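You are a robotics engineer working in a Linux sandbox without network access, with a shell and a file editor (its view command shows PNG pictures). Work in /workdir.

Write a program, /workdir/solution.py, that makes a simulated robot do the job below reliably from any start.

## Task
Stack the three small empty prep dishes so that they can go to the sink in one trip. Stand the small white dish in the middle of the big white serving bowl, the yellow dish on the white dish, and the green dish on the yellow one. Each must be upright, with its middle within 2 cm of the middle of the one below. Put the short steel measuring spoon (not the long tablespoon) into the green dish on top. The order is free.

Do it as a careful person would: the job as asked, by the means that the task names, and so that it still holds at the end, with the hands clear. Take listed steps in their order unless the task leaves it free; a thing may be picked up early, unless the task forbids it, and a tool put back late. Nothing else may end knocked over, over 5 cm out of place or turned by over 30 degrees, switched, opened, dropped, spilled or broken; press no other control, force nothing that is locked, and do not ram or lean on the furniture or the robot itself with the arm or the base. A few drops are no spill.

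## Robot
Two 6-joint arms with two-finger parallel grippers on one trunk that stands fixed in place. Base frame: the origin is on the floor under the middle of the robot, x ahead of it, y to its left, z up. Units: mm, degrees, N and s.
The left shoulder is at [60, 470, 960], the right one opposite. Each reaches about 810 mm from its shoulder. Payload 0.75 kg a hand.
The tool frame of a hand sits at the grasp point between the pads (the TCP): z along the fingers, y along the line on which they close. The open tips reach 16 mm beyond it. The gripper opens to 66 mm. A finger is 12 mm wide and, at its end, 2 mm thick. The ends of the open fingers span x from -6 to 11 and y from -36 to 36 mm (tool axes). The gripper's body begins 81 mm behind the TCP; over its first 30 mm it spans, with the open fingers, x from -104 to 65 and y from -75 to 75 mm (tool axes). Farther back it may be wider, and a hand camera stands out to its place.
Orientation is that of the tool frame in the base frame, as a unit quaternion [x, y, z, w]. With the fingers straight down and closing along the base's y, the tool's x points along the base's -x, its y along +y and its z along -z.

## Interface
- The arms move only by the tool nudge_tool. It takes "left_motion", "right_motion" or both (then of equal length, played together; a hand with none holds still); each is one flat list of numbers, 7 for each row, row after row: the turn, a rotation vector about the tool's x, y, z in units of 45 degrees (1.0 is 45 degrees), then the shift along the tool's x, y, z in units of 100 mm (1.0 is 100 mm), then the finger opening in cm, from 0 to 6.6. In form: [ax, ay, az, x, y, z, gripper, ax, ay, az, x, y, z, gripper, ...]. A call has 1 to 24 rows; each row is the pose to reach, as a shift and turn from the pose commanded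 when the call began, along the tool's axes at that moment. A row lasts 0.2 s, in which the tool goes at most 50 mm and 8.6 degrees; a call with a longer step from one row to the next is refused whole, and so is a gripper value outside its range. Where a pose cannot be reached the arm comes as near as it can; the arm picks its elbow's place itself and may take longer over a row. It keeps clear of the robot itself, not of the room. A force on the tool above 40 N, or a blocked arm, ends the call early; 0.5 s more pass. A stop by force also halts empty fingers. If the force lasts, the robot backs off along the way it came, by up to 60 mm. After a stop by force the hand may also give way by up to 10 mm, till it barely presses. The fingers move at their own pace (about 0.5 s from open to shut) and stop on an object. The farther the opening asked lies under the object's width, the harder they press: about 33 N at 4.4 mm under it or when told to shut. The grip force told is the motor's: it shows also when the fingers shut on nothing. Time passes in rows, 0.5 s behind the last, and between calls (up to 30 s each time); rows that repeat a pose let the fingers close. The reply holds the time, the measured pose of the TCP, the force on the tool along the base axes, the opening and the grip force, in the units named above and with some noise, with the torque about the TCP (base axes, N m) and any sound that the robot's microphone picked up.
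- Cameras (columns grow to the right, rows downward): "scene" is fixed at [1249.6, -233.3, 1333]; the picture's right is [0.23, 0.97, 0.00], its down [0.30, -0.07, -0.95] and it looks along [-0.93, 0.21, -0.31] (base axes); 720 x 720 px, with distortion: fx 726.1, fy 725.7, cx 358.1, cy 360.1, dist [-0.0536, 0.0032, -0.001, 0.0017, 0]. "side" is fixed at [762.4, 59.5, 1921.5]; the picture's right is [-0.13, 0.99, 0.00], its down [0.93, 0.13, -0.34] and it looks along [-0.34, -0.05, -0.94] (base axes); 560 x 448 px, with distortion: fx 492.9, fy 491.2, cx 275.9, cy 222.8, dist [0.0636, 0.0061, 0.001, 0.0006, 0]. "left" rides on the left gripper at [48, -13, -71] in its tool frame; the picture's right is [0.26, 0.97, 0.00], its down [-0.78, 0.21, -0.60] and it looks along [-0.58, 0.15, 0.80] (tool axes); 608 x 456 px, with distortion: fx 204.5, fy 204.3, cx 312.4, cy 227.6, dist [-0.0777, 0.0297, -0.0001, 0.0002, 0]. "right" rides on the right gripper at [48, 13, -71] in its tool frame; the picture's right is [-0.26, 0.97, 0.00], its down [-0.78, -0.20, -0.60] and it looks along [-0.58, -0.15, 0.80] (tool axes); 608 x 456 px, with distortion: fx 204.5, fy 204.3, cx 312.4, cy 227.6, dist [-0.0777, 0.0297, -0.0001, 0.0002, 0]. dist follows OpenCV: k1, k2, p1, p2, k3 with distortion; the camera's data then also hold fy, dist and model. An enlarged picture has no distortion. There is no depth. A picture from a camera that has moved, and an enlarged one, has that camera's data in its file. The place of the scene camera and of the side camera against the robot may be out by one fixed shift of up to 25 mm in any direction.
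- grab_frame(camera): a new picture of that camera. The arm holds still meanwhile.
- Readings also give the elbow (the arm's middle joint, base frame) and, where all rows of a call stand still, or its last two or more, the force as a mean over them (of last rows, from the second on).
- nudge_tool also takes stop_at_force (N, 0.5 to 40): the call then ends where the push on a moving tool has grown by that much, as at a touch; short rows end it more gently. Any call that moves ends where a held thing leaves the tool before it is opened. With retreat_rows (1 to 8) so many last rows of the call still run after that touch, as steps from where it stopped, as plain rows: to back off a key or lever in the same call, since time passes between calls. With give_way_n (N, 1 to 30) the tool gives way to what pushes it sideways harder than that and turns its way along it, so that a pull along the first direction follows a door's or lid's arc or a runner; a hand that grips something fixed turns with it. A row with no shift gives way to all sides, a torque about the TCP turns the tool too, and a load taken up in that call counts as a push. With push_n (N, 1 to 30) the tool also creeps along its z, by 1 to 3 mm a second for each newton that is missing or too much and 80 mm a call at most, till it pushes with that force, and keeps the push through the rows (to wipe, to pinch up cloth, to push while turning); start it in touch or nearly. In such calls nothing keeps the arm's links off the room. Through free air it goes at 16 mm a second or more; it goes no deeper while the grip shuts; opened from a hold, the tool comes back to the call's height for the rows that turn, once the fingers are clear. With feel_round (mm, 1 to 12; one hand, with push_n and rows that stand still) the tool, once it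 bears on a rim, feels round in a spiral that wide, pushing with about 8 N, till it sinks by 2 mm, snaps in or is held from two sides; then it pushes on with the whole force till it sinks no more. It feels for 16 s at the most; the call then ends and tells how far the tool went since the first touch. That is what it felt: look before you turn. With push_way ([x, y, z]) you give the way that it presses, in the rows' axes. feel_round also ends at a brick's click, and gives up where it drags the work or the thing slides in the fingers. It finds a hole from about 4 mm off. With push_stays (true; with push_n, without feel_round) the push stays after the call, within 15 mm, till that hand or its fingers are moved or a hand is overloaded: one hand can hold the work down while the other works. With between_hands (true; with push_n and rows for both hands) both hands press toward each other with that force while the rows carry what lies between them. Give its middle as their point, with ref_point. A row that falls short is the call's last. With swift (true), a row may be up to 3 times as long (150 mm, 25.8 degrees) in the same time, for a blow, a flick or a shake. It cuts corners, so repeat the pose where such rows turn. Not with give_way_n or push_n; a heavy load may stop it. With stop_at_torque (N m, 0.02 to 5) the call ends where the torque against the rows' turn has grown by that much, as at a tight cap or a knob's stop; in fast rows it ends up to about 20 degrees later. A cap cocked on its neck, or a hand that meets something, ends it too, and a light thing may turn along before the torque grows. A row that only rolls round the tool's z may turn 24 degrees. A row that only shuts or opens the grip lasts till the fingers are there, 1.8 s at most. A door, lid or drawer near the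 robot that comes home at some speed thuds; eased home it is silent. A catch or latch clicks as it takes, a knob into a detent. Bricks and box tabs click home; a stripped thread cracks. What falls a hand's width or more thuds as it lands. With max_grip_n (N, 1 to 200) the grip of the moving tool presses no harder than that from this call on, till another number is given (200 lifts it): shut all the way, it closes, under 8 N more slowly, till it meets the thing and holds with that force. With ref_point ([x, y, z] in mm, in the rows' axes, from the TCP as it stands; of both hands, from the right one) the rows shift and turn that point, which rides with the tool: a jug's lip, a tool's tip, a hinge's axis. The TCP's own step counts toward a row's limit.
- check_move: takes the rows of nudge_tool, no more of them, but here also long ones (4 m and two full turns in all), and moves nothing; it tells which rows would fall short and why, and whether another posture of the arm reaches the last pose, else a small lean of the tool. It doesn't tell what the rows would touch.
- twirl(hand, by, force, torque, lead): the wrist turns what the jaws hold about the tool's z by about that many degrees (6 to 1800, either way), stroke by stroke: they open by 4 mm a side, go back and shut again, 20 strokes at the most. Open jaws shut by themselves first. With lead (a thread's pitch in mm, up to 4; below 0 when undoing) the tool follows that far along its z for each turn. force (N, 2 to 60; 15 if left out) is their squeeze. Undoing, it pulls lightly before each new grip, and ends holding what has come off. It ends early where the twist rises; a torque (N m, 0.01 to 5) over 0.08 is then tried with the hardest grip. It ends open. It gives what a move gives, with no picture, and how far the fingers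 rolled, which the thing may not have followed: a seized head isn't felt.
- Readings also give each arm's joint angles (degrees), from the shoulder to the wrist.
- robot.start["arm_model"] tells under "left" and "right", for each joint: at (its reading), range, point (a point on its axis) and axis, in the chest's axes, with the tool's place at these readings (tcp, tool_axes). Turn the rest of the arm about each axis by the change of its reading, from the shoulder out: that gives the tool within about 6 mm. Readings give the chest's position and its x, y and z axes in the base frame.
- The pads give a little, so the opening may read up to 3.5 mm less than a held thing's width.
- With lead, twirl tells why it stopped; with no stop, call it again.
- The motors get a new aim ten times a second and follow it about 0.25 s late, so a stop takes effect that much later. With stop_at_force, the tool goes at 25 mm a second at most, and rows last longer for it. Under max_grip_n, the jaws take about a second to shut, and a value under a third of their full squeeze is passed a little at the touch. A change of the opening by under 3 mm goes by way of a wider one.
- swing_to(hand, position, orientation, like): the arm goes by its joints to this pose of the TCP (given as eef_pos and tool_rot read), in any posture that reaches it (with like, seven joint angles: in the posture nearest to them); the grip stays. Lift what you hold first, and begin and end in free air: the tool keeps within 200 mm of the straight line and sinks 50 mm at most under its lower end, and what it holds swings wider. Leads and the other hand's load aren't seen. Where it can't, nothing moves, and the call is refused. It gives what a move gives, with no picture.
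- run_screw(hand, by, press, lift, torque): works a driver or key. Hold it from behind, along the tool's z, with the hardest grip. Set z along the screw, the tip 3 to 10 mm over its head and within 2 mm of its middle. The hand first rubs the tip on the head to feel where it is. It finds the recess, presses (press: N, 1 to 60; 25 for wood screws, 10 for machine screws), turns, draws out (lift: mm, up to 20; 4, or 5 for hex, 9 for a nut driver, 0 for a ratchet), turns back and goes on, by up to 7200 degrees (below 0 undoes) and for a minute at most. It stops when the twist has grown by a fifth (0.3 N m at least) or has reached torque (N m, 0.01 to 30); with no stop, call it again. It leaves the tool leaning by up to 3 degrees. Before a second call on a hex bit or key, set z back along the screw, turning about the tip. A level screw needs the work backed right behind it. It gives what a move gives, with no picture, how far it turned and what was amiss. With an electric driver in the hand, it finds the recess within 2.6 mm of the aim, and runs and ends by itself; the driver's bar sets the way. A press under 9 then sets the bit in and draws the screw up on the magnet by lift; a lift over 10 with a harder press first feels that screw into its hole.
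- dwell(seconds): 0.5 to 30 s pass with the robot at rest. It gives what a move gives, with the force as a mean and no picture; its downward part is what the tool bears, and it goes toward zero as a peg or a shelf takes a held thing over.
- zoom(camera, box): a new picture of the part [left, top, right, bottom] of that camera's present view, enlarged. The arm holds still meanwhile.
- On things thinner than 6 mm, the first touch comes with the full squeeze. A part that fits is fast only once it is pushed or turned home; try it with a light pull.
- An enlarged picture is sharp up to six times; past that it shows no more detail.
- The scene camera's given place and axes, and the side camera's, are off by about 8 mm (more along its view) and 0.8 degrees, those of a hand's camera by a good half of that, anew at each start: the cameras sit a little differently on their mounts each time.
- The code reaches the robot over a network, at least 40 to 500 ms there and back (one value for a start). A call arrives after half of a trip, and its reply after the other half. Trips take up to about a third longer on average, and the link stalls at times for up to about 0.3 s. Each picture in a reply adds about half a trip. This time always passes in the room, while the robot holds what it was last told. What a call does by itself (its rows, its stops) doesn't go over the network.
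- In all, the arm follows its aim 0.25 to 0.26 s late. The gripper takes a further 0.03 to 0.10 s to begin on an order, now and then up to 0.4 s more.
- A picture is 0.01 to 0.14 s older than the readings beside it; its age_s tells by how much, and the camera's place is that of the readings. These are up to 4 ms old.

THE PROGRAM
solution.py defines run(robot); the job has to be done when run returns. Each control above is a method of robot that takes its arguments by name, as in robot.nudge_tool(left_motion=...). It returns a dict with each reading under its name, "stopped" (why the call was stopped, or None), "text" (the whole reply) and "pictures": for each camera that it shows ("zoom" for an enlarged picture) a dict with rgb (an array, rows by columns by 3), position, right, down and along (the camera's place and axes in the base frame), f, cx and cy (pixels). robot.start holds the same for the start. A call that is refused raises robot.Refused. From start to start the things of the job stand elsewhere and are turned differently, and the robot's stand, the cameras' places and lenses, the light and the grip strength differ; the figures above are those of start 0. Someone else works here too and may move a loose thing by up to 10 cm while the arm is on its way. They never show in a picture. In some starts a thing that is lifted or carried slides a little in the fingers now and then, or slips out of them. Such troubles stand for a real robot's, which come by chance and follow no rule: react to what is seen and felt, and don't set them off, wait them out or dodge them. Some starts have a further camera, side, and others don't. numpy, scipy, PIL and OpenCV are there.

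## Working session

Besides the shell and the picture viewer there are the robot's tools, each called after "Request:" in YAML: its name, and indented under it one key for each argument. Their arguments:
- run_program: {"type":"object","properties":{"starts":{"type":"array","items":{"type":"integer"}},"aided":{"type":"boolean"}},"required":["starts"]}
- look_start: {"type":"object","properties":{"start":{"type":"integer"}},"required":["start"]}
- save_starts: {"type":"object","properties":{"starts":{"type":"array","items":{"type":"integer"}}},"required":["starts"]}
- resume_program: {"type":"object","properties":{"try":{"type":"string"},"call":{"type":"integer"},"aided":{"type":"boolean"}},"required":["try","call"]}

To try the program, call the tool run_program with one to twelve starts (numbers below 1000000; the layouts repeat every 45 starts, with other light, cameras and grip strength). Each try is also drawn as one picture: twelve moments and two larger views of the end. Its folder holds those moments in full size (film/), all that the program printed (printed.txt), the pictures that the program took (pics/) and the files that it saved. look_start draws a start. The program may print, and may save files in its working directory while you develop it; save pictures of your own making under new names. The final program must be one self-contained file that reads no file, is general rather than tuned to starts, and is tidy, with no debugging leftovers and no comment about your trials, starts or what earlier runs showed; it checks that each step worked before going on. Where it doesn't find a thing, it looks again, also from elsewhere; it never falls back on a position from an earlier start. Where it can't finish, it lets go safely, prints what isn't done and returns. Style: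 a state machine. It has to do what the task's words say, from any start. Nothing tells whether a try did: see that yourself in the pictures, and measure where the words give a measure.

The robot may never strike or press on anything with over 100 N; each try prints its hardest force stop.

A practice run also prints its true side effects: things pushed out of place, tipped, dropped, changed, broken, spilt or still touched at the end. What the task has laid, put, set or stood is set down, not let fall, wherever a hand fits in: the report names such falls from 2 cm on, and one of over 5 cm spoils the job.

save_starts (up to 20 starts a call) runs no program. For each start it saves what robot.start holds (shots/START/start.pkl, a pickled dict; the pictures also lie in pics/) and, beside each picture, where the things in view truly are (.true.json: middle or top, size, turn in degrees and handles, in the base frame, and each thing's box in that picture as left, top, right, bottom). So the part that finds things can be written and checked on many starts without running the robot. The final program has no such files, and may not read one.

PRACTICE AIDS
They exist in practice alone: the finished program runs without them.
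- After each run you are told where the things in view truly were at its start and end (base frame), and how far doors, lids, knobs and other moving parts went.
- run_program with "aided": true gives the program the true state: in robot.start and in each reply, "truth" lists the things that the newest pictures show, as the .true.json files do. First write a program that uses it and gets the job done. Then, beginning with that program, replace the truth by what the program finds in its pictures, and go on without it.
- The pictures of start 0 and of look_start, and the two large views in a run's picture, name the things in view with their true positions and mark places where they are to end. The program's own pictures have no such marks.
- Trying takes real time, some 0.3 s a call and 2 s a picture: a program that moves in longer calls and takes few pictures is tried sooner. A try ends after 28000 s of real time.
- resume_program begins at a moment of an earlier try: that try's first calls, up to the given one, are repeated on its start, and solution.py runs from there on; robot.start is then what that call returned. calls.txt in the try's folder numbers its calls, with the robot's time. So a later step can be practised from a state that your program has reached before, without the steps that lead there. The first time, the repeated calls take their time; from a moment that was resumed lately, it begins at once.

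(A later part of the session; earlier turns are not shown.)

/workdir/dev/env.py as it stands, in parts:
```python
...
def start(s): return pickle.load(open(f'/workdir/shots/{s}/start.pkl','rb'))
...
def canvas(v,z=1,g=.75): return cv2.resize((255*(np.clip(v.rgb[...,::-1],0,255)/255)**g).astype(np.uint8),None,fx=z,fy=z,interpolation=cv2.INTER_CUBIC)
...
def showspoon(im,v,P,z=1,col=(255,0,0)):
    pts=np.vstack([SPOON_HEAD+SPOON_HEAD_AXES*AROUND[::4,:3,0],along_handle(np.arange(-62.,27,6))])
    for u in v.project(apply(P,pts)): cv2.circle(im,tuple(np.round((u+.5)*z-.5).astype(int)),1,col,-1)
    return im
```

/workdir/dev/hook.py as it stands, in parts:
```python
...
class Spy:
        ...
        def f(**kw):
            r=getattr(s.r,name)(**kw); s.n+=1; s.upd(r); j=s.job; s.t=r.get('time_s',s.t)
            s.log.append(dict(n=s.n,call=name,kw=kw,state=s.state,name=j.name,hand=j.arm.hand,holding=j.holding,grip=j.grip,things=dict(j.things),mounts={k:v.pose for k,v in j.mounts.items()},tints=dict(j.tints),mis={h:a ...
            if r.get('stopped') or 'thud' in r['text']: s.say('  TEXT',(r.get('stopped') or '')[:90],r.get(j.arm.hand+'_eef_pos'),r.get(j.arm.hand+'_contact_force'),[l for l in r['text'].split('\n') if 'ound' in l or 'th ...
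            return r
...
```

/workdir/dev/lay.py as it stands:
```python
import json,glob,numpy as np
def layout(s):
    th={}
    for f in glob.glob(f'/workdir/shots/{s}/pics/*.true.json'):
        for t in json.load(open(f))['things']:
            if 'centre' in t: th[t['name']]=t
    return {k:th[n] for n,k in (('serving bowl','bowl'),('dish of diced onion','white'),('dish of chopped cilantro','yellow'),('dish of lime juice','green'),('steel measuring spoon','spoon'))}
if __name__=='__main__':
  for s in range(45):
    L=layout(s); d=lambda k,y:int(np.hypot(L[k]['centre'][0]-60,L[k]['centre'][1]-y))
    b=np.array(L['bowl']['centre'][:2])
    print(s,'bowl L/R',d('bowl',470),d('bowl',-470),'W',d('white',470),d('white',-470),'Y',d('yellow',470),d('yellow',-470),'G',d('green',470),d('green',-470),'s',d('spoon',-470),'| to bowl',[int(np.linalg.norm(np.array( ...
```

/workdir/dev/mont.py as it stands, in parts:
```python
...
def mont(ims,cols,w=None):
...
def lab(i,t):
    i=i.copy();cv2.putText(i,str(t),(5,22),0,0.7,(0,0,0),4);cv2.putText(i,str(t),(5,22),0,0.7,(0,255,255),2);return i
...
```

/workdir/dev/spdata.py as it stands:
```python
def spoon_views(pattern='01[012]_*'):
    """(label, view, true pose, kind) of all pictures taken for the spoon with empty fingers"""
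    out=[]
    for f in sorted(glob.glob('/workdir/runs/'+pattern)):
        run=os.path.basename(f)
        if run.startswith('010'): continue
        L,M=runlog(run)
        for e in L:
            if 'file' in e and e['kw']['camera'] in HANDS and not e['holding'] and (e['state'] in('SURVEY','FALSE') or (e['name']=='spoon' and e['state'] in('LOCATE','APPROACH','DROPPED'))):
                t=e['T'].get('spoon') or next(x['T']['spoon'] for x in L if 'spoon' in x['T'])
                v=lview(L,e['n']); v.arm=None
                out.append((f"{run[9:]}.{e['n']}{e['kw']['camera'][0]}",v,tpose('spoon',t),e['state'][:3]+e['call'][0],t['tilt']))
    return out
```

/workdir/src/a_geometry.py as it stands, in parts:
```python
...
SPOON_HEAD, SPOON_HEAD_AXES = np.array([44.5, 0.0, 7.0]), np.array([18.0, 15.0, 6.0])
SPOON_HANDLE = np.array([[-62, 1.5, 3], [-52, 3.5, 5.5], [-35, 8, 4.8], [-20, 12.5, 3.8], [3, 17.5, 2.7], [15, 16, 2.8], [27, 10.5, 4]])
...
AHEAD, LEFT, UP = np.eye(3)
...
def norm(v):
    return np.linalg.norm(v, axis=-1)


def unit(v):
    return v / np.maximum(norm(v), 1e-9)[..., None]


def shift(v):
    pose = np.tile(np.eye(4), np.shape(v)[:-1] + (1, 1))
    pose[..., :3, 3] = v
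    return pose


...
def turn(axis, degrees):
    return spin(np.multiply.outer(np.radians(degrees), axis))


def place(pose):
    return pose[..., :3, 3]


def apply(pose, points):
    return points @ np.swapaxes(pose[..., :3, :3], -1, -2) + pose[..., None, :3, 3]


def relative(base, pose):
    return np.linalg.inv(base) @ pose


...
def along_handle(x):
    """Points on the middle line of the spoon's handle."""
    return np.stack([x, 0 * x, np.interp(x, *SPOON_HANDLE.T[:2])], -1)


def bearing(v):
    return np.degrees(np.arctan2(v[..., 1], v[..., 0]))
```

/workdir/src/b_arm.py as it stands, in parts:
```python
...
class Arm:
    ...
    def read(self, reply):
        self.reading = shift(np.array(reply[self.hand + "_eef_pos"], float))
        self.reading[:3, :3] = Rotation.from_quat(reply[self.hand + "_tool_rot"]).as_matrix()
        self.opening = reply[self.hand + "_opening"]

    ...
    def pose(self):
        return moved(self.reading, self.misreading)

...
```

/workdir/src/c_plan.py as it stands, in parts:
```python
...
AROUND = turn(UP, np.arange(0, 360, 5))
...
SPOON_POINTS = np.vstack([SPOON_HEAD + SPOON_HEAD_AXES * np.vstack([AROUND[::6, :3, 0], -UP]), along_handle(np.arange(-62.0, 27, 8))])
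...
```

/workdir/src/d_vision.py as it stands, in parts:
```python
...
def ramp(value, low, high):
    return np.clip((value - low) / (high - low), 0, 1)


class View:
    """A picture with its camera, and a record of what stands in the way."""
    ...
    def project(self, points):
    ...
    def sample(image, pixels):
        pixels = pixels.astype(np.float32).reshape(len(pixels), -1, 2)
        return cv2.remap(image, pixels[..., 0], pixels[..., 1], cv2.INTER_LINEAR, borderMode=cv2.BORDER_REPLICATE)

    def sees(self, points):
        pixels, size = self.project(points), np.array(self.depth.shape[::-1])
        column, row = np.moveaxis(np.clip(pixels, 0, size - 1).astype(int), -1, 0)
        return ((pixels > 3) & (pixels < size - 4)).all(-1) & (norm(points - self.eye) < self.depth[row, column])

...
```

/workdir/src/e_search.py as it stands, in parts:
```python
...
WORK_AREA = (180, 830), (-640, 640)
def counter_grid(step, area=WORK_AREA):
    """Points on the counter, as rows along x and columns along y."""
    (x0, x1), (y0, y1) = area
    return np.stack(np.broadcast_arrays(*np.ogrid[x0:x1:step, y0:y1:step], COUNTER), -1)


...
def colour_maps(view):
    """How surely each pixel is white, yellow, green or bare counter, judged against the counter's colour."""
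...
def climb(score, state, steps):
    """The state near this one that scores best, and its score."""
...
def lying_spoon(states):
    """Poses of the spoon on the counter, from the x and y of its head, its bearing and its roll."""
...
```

View /tmp/a.png

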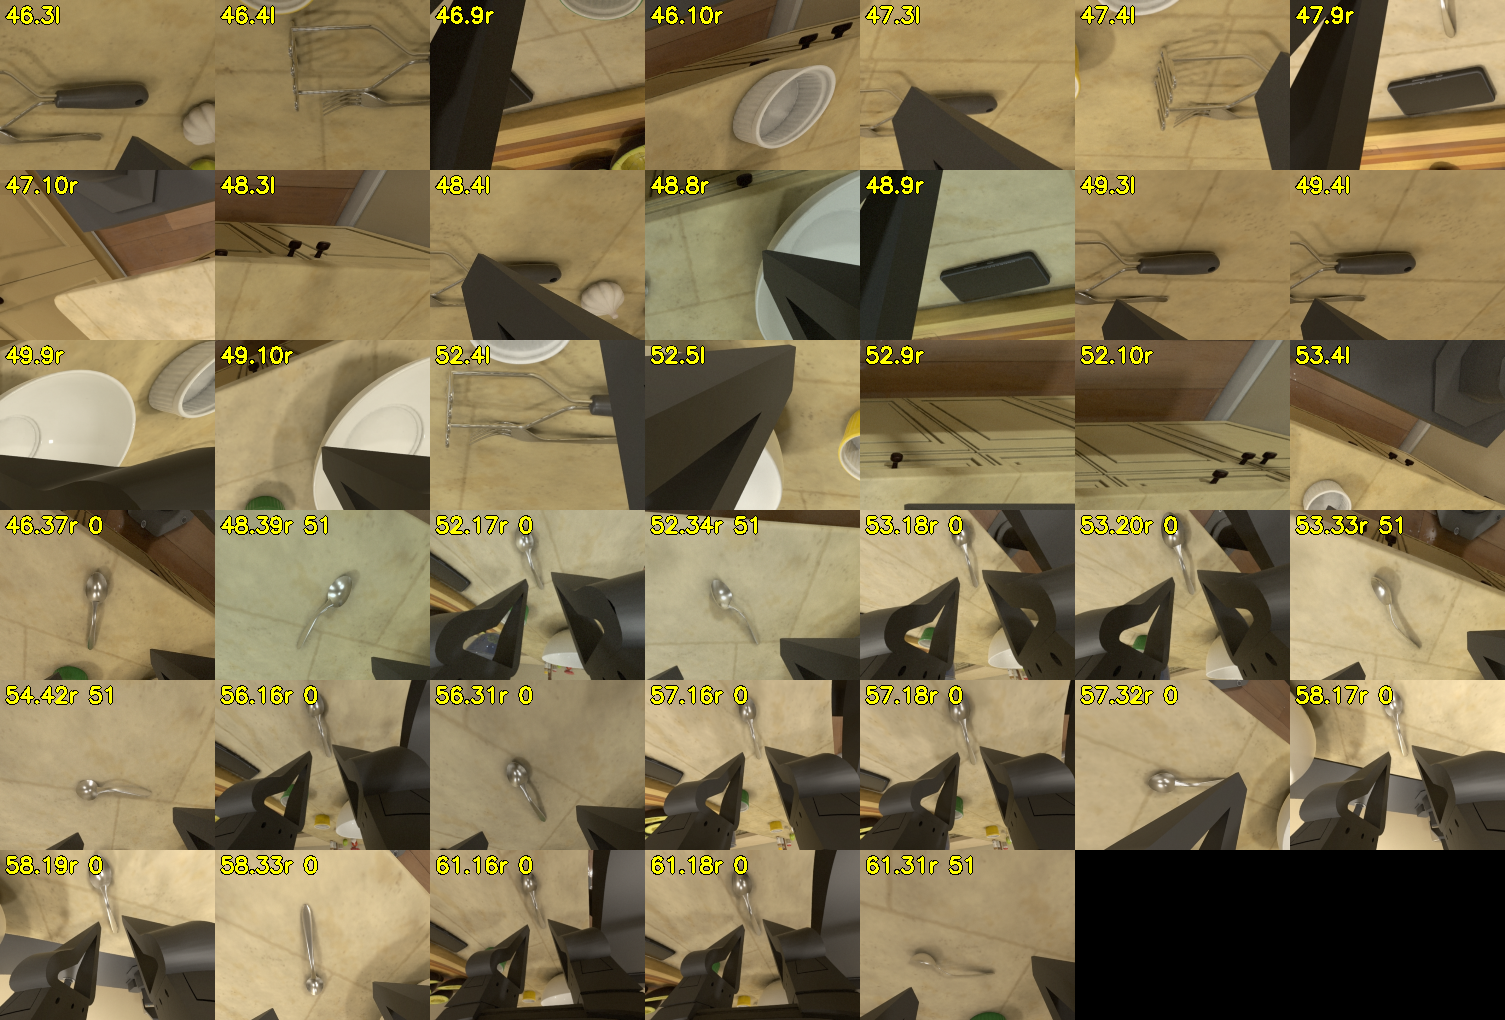

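```bash
cd /workdir; cat > dev/sp2.py <<'E'
STATIONS = np.arange(-56.0, 25, 4)  # along the handle


def spoon_outline(eye, margin):
    """Points so far outside the spoon's outline as seen from eye: round its head, along both flanks, and past its end."""
    sight = unit((eye - SPOON_HEAD) / SPOON_HEAD_AXES)
    sideways = unit(np.cross(sight, AHEAD))
    cos, sin = AROUND[::3, :2, 0].T[..., None]
    rim = SPOON_HEAD_AXES * (cos * sideways + sin * np.cross(sight, sideways))
    line = along_handle(STATIONS)
    across = unit(np.cross(eye - line, AHEAD)) * np.maximum(np.interp(STATIONS, *SPOON_HANDLE.T[::2]) + margin, 0)[:, None]
    return SPOON_HEAD + rim + margin * unit(rim), line - across, line + across


HALO = np.vstack([SPOON_HEAD + 31 * (turn(UP, np.arange(-140, 141, 4)) @ shift(AHEAD))[:, :3, 3],
                  *[along_handle(np.arange(-62.0, 20, 2)) * [1, 1, 0.5] + side * LEFT for side in (-19, 19)],
                  [-62, 0, 0] - 19 * (turn(UP, np.arange(-90, 91, 6)) @ shift(AHEAD))[:, :3, 3]])


def spoon_match(view, poses):
    eye = place(relative(poses, view.camera))[:, None]

    def probe(points):
        world = apply(poses, points + 0 * eye)
        colours = np.log(view.sample(view.rgb, view.project(world)) + 8)
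        return np.stack([colours[..., 2] - colours[..., 0], colours.mean(-1)]), view.sees(world)

    def mean(values, seen):
        return (values * seen).sum(1) / np.maximum(seen.sum(1), P['seen'] * seen.shape[1])

    def edge(inner, outer, beyond):
        (blue, grey), (far_blue, far_grey) = inner[0] - outer[0], outer[0] - beyond[0]
        step = np.maximum(blue, 0) / P['b'] + np.abs(grey) / P['g'] - P['k'] * (np.abs(far_blue) / P['b'] + np.abs(far_grey) / P['g'])
        return np.tanh(step), inner[1] & outer[1]

    rings = [[probe(points) for points in spoon_outline(eye, margin)] for margin in (-P['m'], P['m'], 3 * P['m'])]
    (head, head_seen), (left, left_seen), (right, right_seen) = (edge(*parts) for parts in zip(*rings))
    core = probe(spoon_outline(eye, -9)[0])
    filled = mean(np.tanh((core[0][0] - rings[2][0][0][0]) / P['f']), core[1])
    return mean(head, head_seen), mean((left + right) / 4 + np.minimum(left, right) / 2, left_seen & right_seen), filled


def alone(view, pose):
    """How bare the counter is all round a spoon in this pose."""
    points = apply(pose, HALO)
    points = points[view.sees(points)]
    if len(points) < 0.4 * len(HALO):
        return 1.0, 1.0, 1.
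    colours = np.log(view.sample(view.rgb, view.project(points))[:, 0] + 8)
    near = np.log(np.median([view.sample(view.rgb, view.project(points + 4 * way))[:, 0] for way in AROUND[::12, :3, 0]], 0) + 8)
    off = colours - np.median(colours, 0)
    return np.mean(np.abs(off[:, 2] - off[:, 0]) / 0.2 + np.abs(off.mean(1)) / 0.5 > 1), np.mean(np.abs(colours - near).mean(1) > 0.06), np.median(colours[:,2]-colours[:,0])-np.log(view.counter[2]/view.counter[0])

P=dict(seen=.7,b=.12,g=.15,k=.7,m=2.5,f=.15)

def heads(view, area, count):
    grid = counter_grid(2, area) + SPOON_HEAD[2] * UP
    pixels, seen, bare = view.project(grid), view.sees(grid), colour_maps(view)["bare"]
    colours = np.log(view.sample(view.rgb, pixels) + 8)
    grey = colours.mean(-1)
    steel = cv2.GaussianBlur(colours[..., 2] - colours[..., 0] + P.get('busy',1.5) * np.abs(grey - cv2.GaussianBlur(grey, (0, 0), 3)), (0, 0), 3)
    round_about = np.sort([np.roll(steel, np.round(15 * way).astype(int), (0, 1)) for way in AROUND[::6, :2, 0]], 0)
    clear = cv2.blur(view.sample(bare, pixels) * seen, (41, 41)) / (cv2.blur(1.0 * seen, (41, 41)) + 0.05)
    blob = (steel - round_about[-4]) * seen * ramp(clear, 0.3, 0.6)
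    peaks = (blob == cv2.dilate(blob, np.ones((13, 13)))) & (blob > 0.04)
    return grid[peaks][np.argsort(-blob[peaks])][:count]

def spoons(view, area=WORK_AREA, count=8):
    def score(states):
        poses = lying_spoon(states)
        head, handle, filled = np.maximum(spoon_match(view, poses), 0.01)
        return np.sqrt((0.7*head+0.3*filled) * handle) - 0.04 * (1 - poses[:, 2, 2])
    found = []
    for x, y, _ in heads(view, area, count):
        states = np.array([[x, y, heading, roll] for heading in range(0, 360, 4) for roll in (0, -50, 50, 180)])
        state, quality = climb(score, states[score(states).argmax()], np.array([2.5, 2.5, 2.5, 15]))
        found.append((state, quality, [f[0] for f in spoon_match(view, lying_spoon(state[None]))], alone(view, lying_spoon(state))))
    return found
E
cat > dev/tsp2.py <<'E'
exec(open('/workdir/dev/env.py').read()); exec(open('/workdir/dev/spdata.py').read()); exec(open('/workdir/dev/sp2.py').read())
from multiprocessing import Pool
cv2.setNumThreads(1)
D=spoon_views()
def one(i):
    l,v,T,k,tilt=D[i]; H=apply(T,SPOON_HEAD[None])[0]
    area=WORK_AREA if k in('SURg','FALz','SURz') else tuple((m-110,m+110) for m in place(T)[:2])
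    F=spoons(v,area,8 if k=='SURg' else 3); vis=v.sees(apply(T,SPOON_POINTS)).mean()
    return [(l,k,tilt,vis,r,norm(st[:2]-H[:2])<40,st,(st[2]-bearing(T[:3,0])+180)%360-180,st[:2]-H[:2],q,f,a) for r,(st,q,f,a) in enumerate(F)] or [(l,k,tilt,vis,0,False,np.zeros(4),0,0,0,[0,0,0],[1,1,1])]
t0=time.time()
with Pool(2) as p: R=p.map(one,range(len(D)))
pickle.dump(R,open('/tmp/R.pkl','wb')); print(time.time()-t0)
E
cat > dev/rsp2.py <<'E'
import pickle,numpy as np,sys
R=pickle.load(open('/tmp/R.pkl','rb')); f=lambda r:'%s %s t%d v%.1f #%d dy%.0f r%.0f q%.2f h%.2f/%.2f/%.2f a%.2f/%.2f/%.2f'%(r[0],r[1],r[2],r[3],r[4],r[7],r[6][3],r[9],*r[10],*r[11])
pos=[max([r for r in v if r[5]],key=lambda r:r[9],default=None) or v[0][:2]+(v[0][3],) for v in R if v[0][3]>.6]
print('missed',[p for p in pos if len(p)==3]); pos=[p for p in pos if len(p)>3]
for k in ('SURg','SURz','LOCg','LOCz','APPg','DROg','DROz'):
    A=np.array([[p[9],abs(p[7]),*p[11]] for p in pos if p[1]==k]); print(k,len(A),'q',np.percentile(A[:,0],[0,20,50]).round(2),'dyaw',np.percentile(A[:,1],[50,80,100]).round(),'alone',np.percentile(A[:,2],[50,90,100]).round(2),np.percentile(A[:,3],[50,90,100]).round(2),np.percentile(A[:,4],[0,100]).round(2))
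print('worst true'); [print('  ',f(p)) for p in sorted(pos,key=lambda p:p[9]-abs(p[7])/30)[:int(sys.argv[1])]]
neg=[r for v in R for r in v if not r[5]]
print('best false'); [print('  ',f(p),p[6][:2].round()) for p in sorted(neg,key=lambda p:-p[9]+p[11][0]+p[11][1])[:int(sys.argv[1])]]
E
export OMP_NUM_THREADS=1; python dev/tsp2.py; python dev/rsp2.py 10
```

```text
28.924798727035522
missed [('6.6l', 'SURg', np.float64(0.96)), ('7.2r', 'SURg', np.float64(1.0)), ('7.4r', 'SURz', np.float64(1.0)), ('47.15r', 'LOCz', np.float64(1.0)), ('48.39r', 'DROz', np.float64(1.0)), ('52.8r', 'SURg', np.float64(1.0)), ('52.13r', 'LOCg', np.float64(1.0)), ('52.14r', 'LOCz', np.float64(1.0)), ('52.17r', 'APPg', np.float64(1.0)), ('52.34r', 'DROz', np.float64(1.0)), ('53.33r', 'DROz', np.float64(1.0)), ('54.2l', 'SURg', np.float64(1.0)), ('54.15r', 'LOCz', np.float64(0.88)), ('54.42r', 'DROz', np.float64(1.0)), ('56.31r', 'DROz', np.float64(1.0)), ('57.2l', 'SURg', np.float64(1.0)), ('57.32r', 'DROz', np.float64(0.64)), ('58.2l', 'SURg', np.float64(1.0)), ('58.33r', 'DROz', np.float64(1.0)), ('61.30r', 'DROg', np.float64(1.0)), ('61.31r', 'DROz', np.float64(1.0))]
SURg 22 q [0.3  0.5  0.67] dyaw [  4.   8. 107.] alone [0.  0.1 0.2] [0.   0.04 0.12] [-0.02  0.17]
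SURz 16 q [0.38 0.59 0.7 ] dyaw [  3.   4. 112.] alone [0.   0.18 0.2 ] [0.05 0.21 0.38] [-0.03  0.18]
LOCg 15 q [0.38 0.48 0.62] dyaw [ 5.  8. 15.] alone [0.   0.14 0.15] [0.02 0.09 0.1 ] [-0.01  0.07]
LOCz 13 q [0.46 0.55 0.65] dyaw [ 5.  8. 10.] alone [0.   0.15 0.16] [0.04 0.12 0.16] [-0.03  0.06]
APPg 25 q [0.47 0.57 0.65] dyaw [ 2.  5. 14.] alone [0.01 0.07 0.26] [0.04 0.15 0.49] [-0.02  0.06]
DROg 7 q [0.49 0.53 0.66] dyaw [6. 6. 7.] alone [0.   0.03 0.07] [0.02 0.1  0.2 ] [-0.    0.13]
DROz 1 q [0.63 0.63 0.63] dyaw [5. 5. 5.] alone [0. 0. 0.] [0.04 0.04 0.04] [0.11 0.11]
worst true
   62.11r SURz t0 v1.0 #0 dy112 r-58 q0.38 h0.54/0.28/0.62 a0.09/0.21/0.02
   62.8r SURg t0 v1.0 #2 dy107 r-33 q0.30 h0.52/0.20/0.36 a0.07/0.04/0.01
   0.6l SURg t0 v1.0 #6 dy102 r15 q0.43 h0.57/0.28/0.95 a0.05/0.03/0.17
   54.14r LOCg t0 v0.8 #2 dy15 r22 q0.38 h0.24/0.44/0.55 a0.04/0.02/0.02
   47.2l SURg t0 v0.9 #1 dy8 r-66 q0.39 h0.73/0.25/0.57 a0.11/0.02/0.05
   54.25r APPg t0 v1.0 #0 dy14 r-67 q0.60 h0.62/0.66/0.56 a0.26/0.49/0.03
   61.2l SURg t0 v0.8 #7 dy7 r37 q0.37 h0.33/0.62/-0.04 a0.00/0.00/0.03
   48.13r LOCg t0 v1.0 #0 dy10 r-59 q0.48 h0.74/0.31/0.94 a0.14/0.10/0.02
   49.11r SURz t0 v1.0 #0 dy12 r0 q0.57 h0.54/0.52/0.77 a0.17/0.07/0.01
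   32.104r LOCg t0 v1.0 #0 dy-8 r161 q0.45 h0.71/0.37/0.82 a0.00/0.03/0.04
best false
   54.2l SURg t0 v1.0 #7 dy-179 r24 q0.81 h0.62/0.96/0.84 a0.05/0.03/0.17 [ 393. -271.]
   57.2l SURg t0 v1.0 #2 dy9 r9 q0.75 h0.78/0.71/0.83 a0.05/0.01/0.06 [ 488. -382.]
   47.15r LOCz t0 v1.0 #1 dy-88 r-86 q0.70 h0.56/0.94/0.61 a0.00/0.02/0.04 [ 632. -269.]
   46.2l SURg t0 v0.2 #1 dy91 r20 q0.62 h0.50/0.72/0.66 a0.05/0.02/0.00 [613. 289.]
   58.32r DROg t0 v1.0 #2 dy178 r-6 q0.57 h0.51/0.71/0.32 a0.00/0.01/-0.01 [ 356. -218.]
   54.14r LOCg t0 v0.8 #1 dy-175 r15 q0.61 h0.55/0.64/0.69 a0.03/0.03/0.03 [ 434. -277.]
   10.289r LOCg t0 v1.0 #0 dy-180 r-15 q0.64 h0.56/0.65/0.81 a0.05/0.06/0.07 [ 444. -331.]
   61.10r SURz t0 v1.0 #2 dy-180 r15 q0.57 h0.57/0.72/0.19 a0.00/0.05/0.01 [ 382. -218.]
   10.6l SURg t0 v1.0 #7 dy167 r35 q0.57 h0.43/0.68/0.61 a0.03/0.02/-0.00 [750. 346.]
   10.290r LOCz t0 v1.0 #0 dy-180 r-28 q0.67 h0.66/0.64/0.83 a0.07/0.10/0.08 [ 443. -330.]
```

```bash
cd /workdir; cat > dev/vsp2.py <<'E'
exec(open('/workdir/dev/env.py').read()); exec(open('/workdir/dev/spdata.py').read()); exec(open('/workdir/dev/sp2.py').read())
D=spoon_views(); R=pickle.load(open('/tmp/R.pkl','rb')); ims=[]
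for want in sys.argv[1:]:
    i=[d[0] for d in D].index(want); l,v,T,k,tilt=D[i]
    best=max(R[i],key=lambda r:r[9]); c=place(T) if D[i][1].sees(place(T)[None])[0] else np.r_[best[6][:2],910]
    p=v.project(c[None])[0]; r=int(max(norm(v.project(c+np.array([[100,0,0],[0,100,0]]))-p).max(),25)); z=150/r
    im=canvas(v,z)
    for r_ in R[i]:
        if r_[9]>.45: showspoon(im,v,lying_spoon(r_[6]),z,(255,0,0) if r_ is best else (0,0,255))
    u=np.round(v.project(apply(T,SPOON_HEAD[None]))[0]*z).astype(int); cv2.drawMarker(im,tuple(u),(0,255,0),0,8)
    ims.append(lab(cv2.getRectSubPix(im,(300,240),tuple(float(x) for x in p*z)),l))
cv2.imwrite('/tmp/a.png',mont(ims,5))
E
python dev/vsp2.py 10.289r 10.290r 61.10r 58.32r 54.14r 47.15r 48.39r 52.8r 52.14r 53.33r 54.42r 61.30r 7.4r 62.11r 32.104r
```

```text
(no output)
```

View /tmp/a.png

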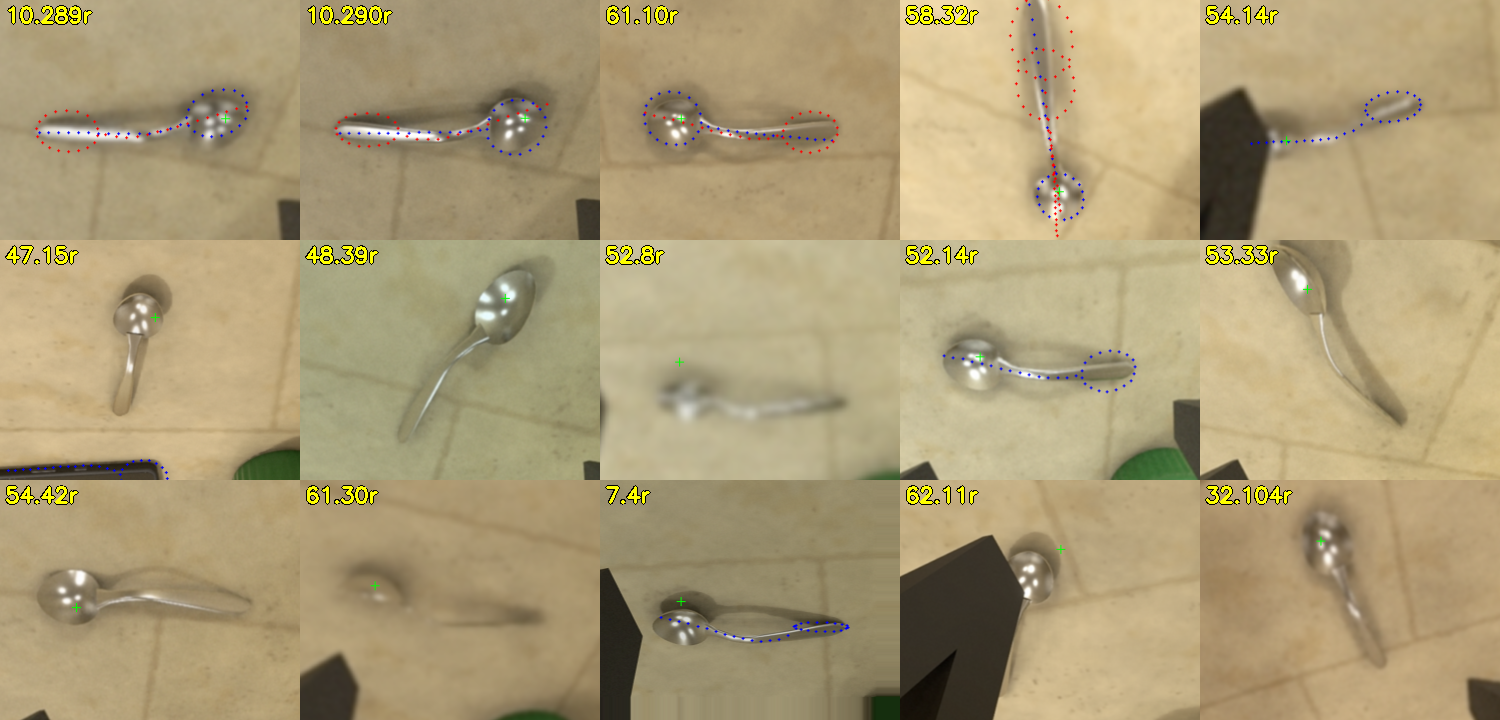

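```bash
cd /workdir; cat > dev/sp2.py <<'E'
P=dict(b=.14,s=.07,g=.25,halo=1.3,floor=.25,hw=.5,sig=1.5,dark=.6,roll=.03)
if len(sys.argv)>1 and '=' in sys.argv[-1]: P.update(eval('dict(%s)'%sys.argv[-1]))
def arc(middle, radius, degrees):
    return middle + radius * turn(UP, np.array(degrees, float))[:, :3, 0]

HEAD_POINTS = SPOON_HEAD + SPOON_HEAD_AXES * np.vstack([arc(0, 0.85, range(0, 360, 20)), arc(0, 0.45, range(0, 360, 60))])
HANDLE_POINTS = along_handle(np.arange(-60.0, 25, 3))
HALO_POINTS = np.vstack([arc(SPOON_HEAD, 25, range(-135, 136, 9)), arc([-62, 0, 2], 12, range(90, 271, 30)), along_handle(np.arange(-96.0, -74, 4))]
                        + [HANDLE_POINTS[:-2] + side * LEFT for side in (-12, 12)])


class Steel:
    def __init__(self, view, area):
        self.view, self.grid = view, counter_grid(1.5, area) + SPOON_HEAD[2] * UP
        pixels, self.seen = view.project(self.grid), view.sees(self.grid)
        colours = np.log(view.rgb + 8)
        grey = colours.mean(2)
        sharp = cv2.GaussianBlur(np.abs(grey - cv2.GaussianBlur(grey, (0, 0), P['sig'])), (0, 0), P['sig'])
        def excess(image):
            values = view.sample(image, pixels)
            values -= np.median(values[self.seen]) if self.seen.any() else 0
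            return values - (cv2.medianBlur(np.clip(values * self.seen * 100 + 128, 0, 255).astype(np.uint8), 51) - 128.0) / 100
        blue, bright = excess(colours[..., 2] - colours[..., 0]), excess(grey)
        self.map = np.tanh(np.maximum(np.maximum(blue, 0) / P['b'] + view.sample(sharp, pixels) / P['s'] * 2 + np.maximum(bright, 0) / P['g'] + np.maximum(-bright,0)/P['dark'] - P['floor'], 0)).astype(np.float32) * self.seen
        self.other = np.maximum(self.map, ramp(np.abs(view.sample(grey,pixels) - np.median(view.sample(grey,pixels)[self.seen])), .6, .9)).astype(np.float32)* self.seen
        self.seen = self.seen.astype(np.float32)

    def share(self, image, poses, points, least):
        points = apply(poses, points)
        eye = self.view.eye
        points = eye + (points - eye) * (self.grid[0, 0, 2] - eye[2]) / (points[..., 2:] - eye[2])
        cells = ((points - self.grid[0, 0]) / 1.5)[..., 1::-1]
        inside = ((cells >= 0) & (cells < np.array(self.seen.shape[::-1]) - 1)).all(-1) * View.sample(self.seen, cells)
        return (View.sample(image, cells) * inside).sum(1) / np.maximum(inside.sum(1), least * inside.shape[1])

    def parts(self, poses):
        return self.share(self.map, poses, HEAD_POINTS, 0.7), self.share(self.map, poses, HANDLE_POINTS, 0.7), self.share(self.other, poses, HALO_POINTS, 0.1)

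    def score(self, states):
        poses = lying_spoon(states)
        head, handle, halo = self.parts(poses)
        return head ** P['hw'] * handle ** (1 - P['hw']) - P['halo'] * halo - P['roll'] * (1 - poses[:, 2, 2])


def spoons(view, area=WORK_AREA, count=8):
    s = Steel(view, area)
    blob = cv2.GaussianBlur(s.map, (0, 0), 5) - 0.8*cv2.GaussianBlur(s.other, (0, 0), 18)
    peaks = (blob == cv2.dilate(blob, np.ones((9, 9)))) & (blob > 0.1)
    starts = []
    for x, y, _ in s.grid[peaks][np.argsort(-blob[peaks])][:60]:
        states = np.array([[x, y, heading, 0] for heading in range(0, 360, 5)])
        scores = s.score(states)
        starts.append((scores.max(), states[scores.argmax()]))
    found = []
    for _, state in sorted(starts, key=lambda start: -start[0])[:count]:
        state, quality = max((climb(s.score, state + [0, 0, 0, roll], np.array([3, 3, 3, 15])) for roll in (0, -50, 50)), key=lambda r: r[1])
        found.append((state, quality, [f[0] for f in s.parts(lying_spoon(state[None]))], (0, 0, 0)))
    return found
E
export OMP_NUM_THREADS=1; sed -i 's/8 if k==.SURg. else 3/6 if k=="SURg" else 4/; s/(m-110,m+110)/(m-130,m+130)/' dev/tsp2.py; sed -i "s/,'alone'.*$/)/; s/ a%.2f\/%.2f\/%.2f'/'/; s/,\*r\[11\])/)/" dev/rsp2.py; python dev/tsp2.py 2>&1 | tail -3; python dev/rsp2.py 10
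```

```text
18.371915340423584
missed [('0.6l', 'SURg', np.float64(1.0)), ('6.6l', 'SURg', np.float64(0.96)), ('7.2r', 'SURg', np.float64(1.0)), ('46.8r', 'SURg', np.float64(0.88)), ('47.2l', 'SURg', np.float64(0.88)), ('49.8r', 'SURg', np.float64(1.0)), ('54.2l', 'SURg', np.float64(1.0)), ('56.2l', 'SURg', np.float64(1.0)), ('57.2l', 'SURg', np.float64(1.0)), ('61.2l', 'SURg', np.float64(0.84)), ('62.8r', 'SURg', np.float64(1.0))]
SURg 17 q [0.47 0.51 0.53] dyaw [  2.   5. 176.]
SURz 17 q [0.38 0.65 0.69] dyaw [3. 4. 6.]
LOCg 16 q [0.31 0.49 0.65] dyaw [ 2.  5. 12.]
LOCz 16 q [0.52 0.63 0.71] dyaw [2. 4. 6.]
APPg 26 q [0.59 0.61 0.65] dyaw [3. 4. 6.]
DROg 8 q [0.42 0.52 0.62] dyaw [2. 3. 6.]
DROz 9 q [0.42 0.61 0.68] dyaw [3. 5. 7.]
worst true
   48.2l SURg t0 v1.0 #0 dy176 r0 q0.55 h0.55/0.94/0.13
   58.2l SURg t0 v1.0 #0 dy-60 r-24 q0.53 h0.70/0.91/0.21
   46.14r LOCg t0 v1.0 #1 dy12 r10 q0.31 h0.95/0.85/0.45
   62.2l SURg t0 v1.0 #5 dy-13 r47 q0.51 h0.95/0.78/0.26
   54.14r LOCg t0 v0.8 #1 dy6 r29 q0.40 h0.79/0.86/0.32
   61.31r DROz t51 v1.0 #3 dy6 r14 q0.42 h0.52/0.49/0.07
   46.11r SURz t0 v0.9 #2 dy1 r4 q0.38 h0.88/0.96/0.41
   53.32r DROg t51 v1.0 #0 dy4 r-27 q0.47 h0.86/0.84/0.29
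   49.11r SURz t0 v1.0 #0 dy6 r13 q0.55 h0.84/0.83/0.22
   61.30r DROg t51 v1.0 #0 dy-1 r-5 q0.42 h0.74/0.67/0.22
best false
   47.11r SURz t0 v1.0 #1 dy-89 r-61 q0.86 h0.99/1.00/0.09 [ 623. -270.]
   57.4l FALz t0 v0.0 #2 dy-90 r43 q0.80 h0.86/0.95/0.08 [507. 218.]
   47.8r SURg t0 v1.0 #2 dy-90 r-32 q0.79 h0.97/0.90/0.11 [470. 348.]
   57.4l FALz t0 v0.0 #0 dy44 r-14 q0.75 h0.99/0.88/0.14 [628.  87.]
   10.2r SURg t0 v1.0 #0 dy-27 r-55 q0.74 h0.90/0.92/0.11 [587. 551.]
   49.9r FALz t0 v0.0 #0 dy-155 r-7 q0.74 h0.92/0.91/0.13 [476. 285.]
   56.16r APPg t0 v1.0 #1 dy-111 r-7 q0.74 h0.92/0.87/0.12 [292. -38.]
   53.11r FALz t0 v0.0 #0 dy155 r1 q0.74 h0.94/0.71/0.06 [429. 230.]
   58.7r SURg t0 v1.0 #3 dy-31 r36 q0.73 h0.60/0.92/0.01 [509. 322.]
   49.2l SURg t0 v0.5 #5 dy179 r-44 q0.73 h0.95/0.96/0.17 [ 447. -243.]
```

```bash
cd /workdir; python - <<'E'
s=open('dev/sp2.py').read()
a=s.index("        self.other = "); b=s.index("        self.seen = self.seen.astype")
s=s[:a]+"""        top = view.sample(colours, pixels) - np.log(view.counter)
        light = top.mean(2) - np.percentile(top.mean(2)[self.seen], 75) if self.seen.any() else top.mean(2)
        foreign = np.max([ramp(-light, P['l0'], P['l0']+.25), ramp(np.abs(top[..., 2] - top[..., 0]), P['c0'], P['c0']+.12), ramp(np.abs(top[..., 1] - top[..., 0]), 0.1, 0.18)], 0)
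        self.other = np.where(self.seen, np.maximum(self.map, foreign), P['unseen']).astype(np.float32)
"""+s[b:]
s=s.replace("roll=.03)","roll=.03,l0=.6,c0=.2,unseen=.35)")
s=s.replace("""self.share(self.other, poses, HALO_POINTS, 0.1)""","""self.share(self.other, poses, HALO_POINTS, None)""")
s=s.replace("""        inside = ((cells""","""        if least is None: return View.sample(image, cells).mean(1)
        inside = ((cells""")
open('dev/sp2.py','w').write(s)
E
export OMP_NUM_THREADS=1; python dev/tsp2.py 2>&1 | tail -3; python dev/rsp2.py 12; python - <<'E' > /tmp/top
import pickle
R=pickle.load(open('/tmp/R.pkl','rb')); neg=sorted([r for v in R for r in v if not r[5]],key=lambda r:-r[9]); print(*list(dict.fromkeys(r[0] for r in neg))[:10])
E
sed -i 's/c=place(T) if .*/best=max([r for r in R[i] if not r[5]] or R[i],key=lambda r:r[9]); c=place(lying_spoon(best[6]))/' dev/vsp2.py; python dev/vsp2.py $(cat /tmp/top)
```

```text
17.659473419189453
missed [('0.6l', 'SURg', np.float64(1.0)), ('6.6l', 'SURg', np.float64(0.96)), ('7.2r', 'SURg', np.float64(1.0)), ('46.8r', 'SURg', np.float64(0.88)), ('47.2l', 'SURg', np.float64(0.88)), ('48.39r', 'DROz', np.float64(1.0)), ('52.34r', 'DROz', np.float64(1.0)), ('53.33r', 'DROz', np.float64(1.0)), ('54.2l', 'SURg', np.float64(1.0)), ('56.2l', 'SURg', np.float64(1.0)), ('57.2l', 'SURg', np.float64(1.0)), ('58.2l', 'SURg', np.float64(1.0)), ('62.8r', 'SURg', np.float64(1.0))]
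SURg 18 q [0.4  0.48 0.51] dyaw [ 2.  4. 18.]
SURz 17 q [0.25 0.65 0.69] dyaw [ 3.  4. 31.]
LOCg 16 q [0.31 0.49 0.65] dyaw [  2.   5. 108.]
LOCz 16 q [0.5  0.61 0.71] dyaw [2. 4. 6.]
APPg 26 q [0.53 0.58 0.64] dyaw [3. 4. 6.]
DROg 8 q [0.42 0.52 0.62] dyaw [2. 3. 6.]
DROz 6 q [0.23 0.39 0.54] dyaw [5. 7. 7.]
worst true
   54.14r LOCg t0 v0.8 #1 dy108 r-40 q0.31 h0.76/0.43/0.19
   62.11r SURz t0 v1.0 #0 dy31 r-4 q0.25 h0.66/0.20/0.09
   48.2l SURg t0 v1.0 #4 dy-18 r22 q0.45 h0.92/0.81/0.32
   46.14r LOCg t0 v1.0 #0 dy12 r9 q0.33 h0.95/0.86/0.44
   62.2l SURg t0 v1.0 #1 dy-14 r45 q0.51 h0.94/0.80/0.26
   56.31r DROz t0 v1.0 #1 dy2 r0 q0.23 h0.91/0.94/0.53
   61.31r DROz t51 v1.0 #1 dy6 r11 q0.39 h0.52/0.47/0.08
   61.2l SURg t0 v0.8 #3 dy7 r18 q0.41 h0.76/0.90/0.32
   46.11r SURz t0 v0.9 #0 dy5 r14 q0.42 h0.89/0.99/0.40
   54.42r DROz t51 v1.0 #0 dy-7 r31 q0.51 h0.82/0.90/0.26
   53.32r DROg t51 v1.0 #0 dy4 r-27 q0.47 h0.86/0.84/0.29
   49.20r APPg t0 v1.0 #0 dy6 r9 q0.55 h0.84/0.96/0.26
best false
   47.11r SURz t0 v1.0 #2 dy-88 r-57 q0.70 h0.99/1.00/0.21 [ 622. -270.]
   47.4l FALz t0 v0.0 #0 dy17 r-8 q0.67 h0.88/0.95/0.19 [677. 397.]
   47.15r LOCz t0 v1.0 #1 dy-88 r-39 q0.64 h0.82/0.99/0.19 [ 630. -276.]
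   52.4l FALz t0 v0.0 #2 dy6 r35 q0.62 h0.81/0.98/0.20 [783. 356.]
   46.3l FALz t0 v0.0 #0 dy89 r15 q0.62 h0.85/0.93/0.21 [607. 306.]
   10.7l SURz t0 v0.0 #0 dy169 r23 q0.61 h0.81/0.95/0.20 [737. 343.]
   52.20r APPg t0 v0.5 #0 dy-103 r-32 q0.61 h0.98/0.98/0.28 [ 473. -275.]
   52.4l FALz t0 v0.0 #3 dy8 r35 q0.59 h0.79/0.98/0.22 [785. 365.]
   58.7r SURg t0 v1.0 #1 dy68 r16 q0.59 h0.90/0.97/0.26 [ 249. -494.]
   49.3l FALz t0 v0.0 #0 dy112 r25 q0.59 h0.90/0.97/0.27 [613. 423.]
   47.11r SURz t0 v1.0 #1 dy-83 r-68 q0.58 h0.99/0.98/0.30 [ 619. -307.]
   46.4l FALz t0 v0.0 #0 dy83 r23 q0.58 h0.84/0.92/0.23 [603. 282.]
```

View /tmp/a.png

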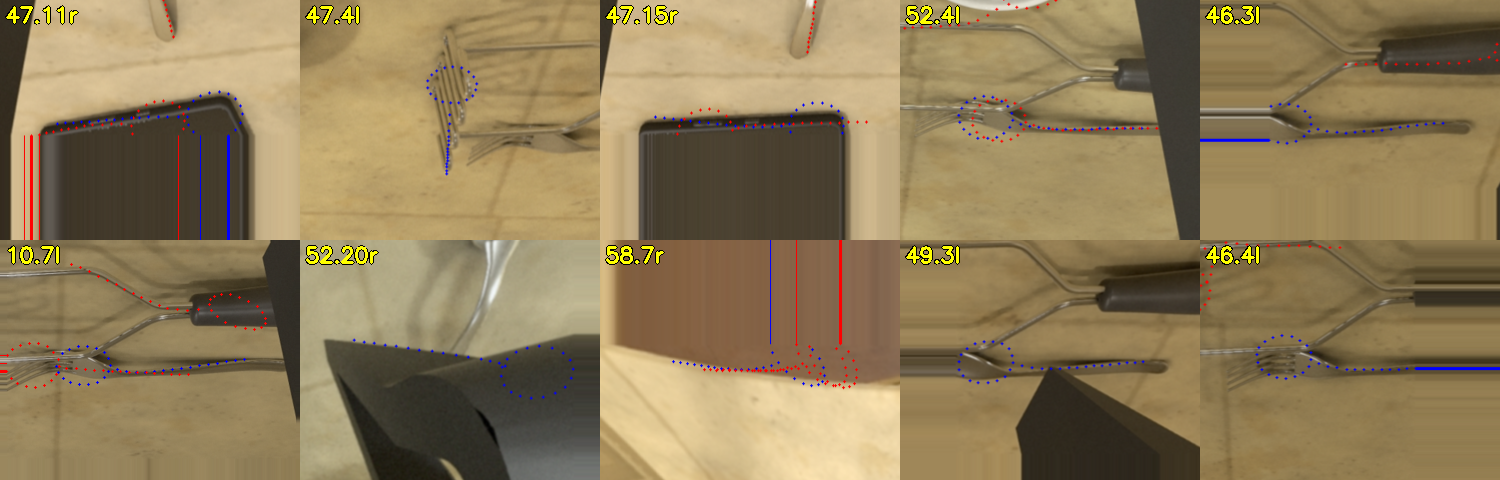

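```bash
cd /workdir; python - <<'E'
s=open('dev/sp2.py').read()
a=s.index("        top = view.sample"); b=s.index("        self.seen = self.seen.astype")
s=s[:a]+"""        top = view.sample(colours, pixels)
        top -= np.median(top[self.seen], 0) if self.seen.any() else 0
        foreign = np.maximum(ramp(-top.mean(2), P['l0'], P['l0']+.25), ramp(np.abs(top[..., 1] - top[..., 0] - (top[..., 2] - top[..., 0]) / 3), 0.1, 0.18))
        self.other = np.where(self.seen, np.maximum(np.maximum(self.map, foreign), ramp(np.abs(top[..., 2] - top[..., 0]), 0.25, 0.4)), P['unseen']).astype(np.float32)
        self.map *= 1 - ramp(cv2.GaussianBlur(foreign, (0, 0), 4), 0.2, 0.6)
"""+s[b:]
s=s.replace("if least is None: return View.sample(image, cells).mean(1)","if least is None: return View.sample(image, cells).mean(1)\n        if least == 0: return View.sample(image, cells)")
s=s.replace("(0, 0, 0)))","(lambda h:(np.sort(h)[-5:].mean(),h.mean(),0))(s.share(s.other,lying_spoon(state[None]),WIDE,0)[0])))")
s=s.replace("class Steel","""WIDE = np.vstack([arc(SPOON_HEAD, 34, range(-135, 136, 3)), arc([-58, 0, 2], 22, range(90, 271, 4))] + [along_handle(np.arange(-58.0, 20, 2)) + side * LEFT for side in (-23, 23)])
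class Steel""").replace("l0=.6","l0=.55")
open('dev/sp2.py','w').write(s)
E
cat > dev/rsp2.py <<'E'
import pickle,numpy as np,sys
R=pickle.load(open('/tmp/R.pkl','rb')); f=lambda r:'%s %s t%d v%.1f #%d dy%.0f r%.0f q%.2f h%.2f/%.2f/%.2f a%.2f/%.2f'%(r[0],r[1],r[2],r[3],r[4],r[7],r[6][3],r[9],*r[10],*r[11][:2])
pos=[max([r for r in v if r[5]],key=lambda r:r[9],default=None) or v[0][:2] for v in R if v[0][3]>.9 and v[0][0][-1]=='r']
print('missed',[p for p in pos if len(p)==2]); pos=[p for p in pos if len(p)>3]
for k in ('SURg','SURz','LOCg','LOCz','APPg','DROg','DROz'):
    A=np.array([[p[9],abs(p[7]),*p[11]] for p in pos if p[1]==k]); print(k,len(A),'q',np.percentile(A[:,0],[0,20,50]).round(2),'dyaw',np.percentile(A[:,1],[50,80,100]).round(),'top',np.percentile(A[:,2],[50,80,100]).round(2),'mean',np.percentile(A[:,3],[50,80,100]).round(2))
print('rank of true in SURg',[sum(r[9]>p[9] for v in R for r in v if r[0]==p[0]) for p in pos if p[1]=='SURg'])
Q=lambda p:p[9]-.3*p[11][0]
print('worst true'); [print('  ',f(p)) for p in sorted([p for p in pos if p[1]!='SURg'],key=Q)[:int(sys.argv[1])]]
neg=[r for v in R for r in v if not r[5] and r[1]!='SURg']
print('best false'); [print('  ',f(p),p[6][:2].round()) for p in sorted(neg,key=Q)[::-1][:int(sys.argv[1])]]
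E
export OMP_NUM_THREADS=1; python dev/tsp2.py 2>&1 | tail -3; python dev/rsp2.py 12
```

```text
14.1167733669281
missed [('7.2r', 'SURg'), ('62.8r', 'SURg')]
SURg 14 q [0.4  0.5  0.54] dyaw [2. 3. 5.] top [0.52 0.71 1.  ] mean [0.16 0.2  0.34]
SURz 17 q [0.25 0.58 0.69] dyaw [ 3.  5. 31.] top [0.36 0.67 1.  ] mean [0.09 0.14 0.38]
LOCg 15 q [0.33 0.49 0.67] dyaw [ 2.  3. 12.] top [0.47 0.92 1.  ] mean [0.11 0.29 0.42]
LOCz 15 q [0.48 0.61 0.7 ] dyaw [2. 4. 6.] top [0.36 0.96 1.  ] mean [0.07 0.18 0.31]
APPg 22 q [0.49 0.56 0.61] dyaw [3. 5. 6.] top [0.67 0.91 0.99] mean [0.21 0.26 0.3 ]
DROg 8 q [0.42 0.52 0.62] dyaw [2. 3. 6.] top [0.52 0.55 0.68] mean [0.12 0.18 0.22]
DROz 8 q [0.42 0.57 0.68] dyaw [3. 5. 7.] top [0.36 0.49 0.72] mean [0.08 0.14 0.21]
rank of true in SURg [np.int64(0), np.int64(0), np.int64(0), np.int64(0), np.int64(0), np.int64(1), np.int64(0), np.int64(1), np.int64(0), np.int64(0), np.int64(0), np.int64(0), np.int64(0), np.int64(0)]
worst true
   46.11r SURz t0 v0.9 #0 dy5 r12 q0.33 h0.81/0.90/0.40 a1.00/0.38
   46.14r LOCg t0 v1.0 #0 dy12 r9 q0.33 h0.95/0.86/0.44 a0.98/0.42
   62.11r SURz t0 v1.0 #0 dy31 r-5 q0.25 h0.65/0.20/0.09 a0.48/0.09
   46.15r LOCz t0 v1.0 #0 dy3 r5 q0.48 h0.83/0.92/0.30 a0.99/0.31
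   49.14r LOCg t0 v1.0 #0 dy-0 r-5 q0.49 h0.97/0.86/0.33 a1.00/0.33
   62.14r LOCg t0 v1.0 #0 dy-0 r-5 q0.49 h0.99/0.89/0.34 a0.90/0.39
   49.11r SURz t0 v1.0 #0 dy5 r14 q0.54 h0.84/0.83/0.22 a1.00/0.26
   61.30r DROg t51 v1.0 #0 dy-1 r-5 q0.42 h0.74/0.67/0.22 a0.55/0.11
   49.20r APPg t0 v1.0 #0 dy6 r7 q0.56 h0.84/0.96/0.26 a0.99/0.30
   49.15r LOCz t0 v1.0 #0 dy0 r-12 q0.58 h0.86/0.71/0.15 a1.00/0.19
   53.20r APPg t0 v1.0 #0 dy3 r-0 q0.59 h0.77/0.81/0.16 a0.99/0.26
   54.25r APPg t0 v1.0 #0 dy-1 r14 q0.55 h0.82/0.81/0.20 a0.84/0.21
best false
   47.4l FALz t0 v0.0 #0 dy16 r-21 q0.68 h0.91/0.93/0.18 a0.94/0.25 [677. 397.]
   46.3l FALz t0 v0.0 #0 dy89 r15 q0.59 h0.76/0.92/0.19 a0.89/0.31 [607. 310.]
   61.10r SURz t0 v1.0 #1 dy175 r15 q0.52 h0.63/0.89/0.18 a0.66/0.09 [ 382. -223.]
   61.4l FALz t0 v0.0 #0 dy-179 r6 q0.40 h0.95/0.68/0.31 a0.35/0.26 [431. 389.]
   52.4l FALz t0 v0.0 #2 dy6 r33 q0.59 h0.80/0.98/0.22 a0.99/0.25 [783. 353.]
   52.13r LOCg t0 v1.0 #1 dy-178 r-15 q0.47 h0.68/0.98/0.27 a0.59/0.12 [ 610. -313.]
   57.13r LOCz t0 v1.0 #1 dy-175 r-24 q0.46 h0.53/0.86/0.17 a0.61/0.07 [ 478. -201.]
   52.4l FALz t0 v0.0 #0 dy-75 r26 q0.56 h0.68/0.91/0.18 a0.99/0.25 [744. 277.]
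   46.4l FALz t0 v0.0 #0 dy84 r21 q0.56 h0.84/0.90/0.23 a0.99/0.27 [603. 282.]
   61.12r LOCg t0 v1.0 #1 dy175 r-3 q0.43 h0.64/0.90/0.25 a0.59/0.12 [ 381. -224.]
   47.11r SURz t0 v1.0 #1 dy174 r-21 q0.35 h0.42/0.77/0.17 a0.33/0.05 [ 536. -274.]
   58.33r DROz t0 v1.0 #1 dy173 r44 q0.54 h0.80/0.94/0.24 a1.00/0.16 [ 353. -221.]
```

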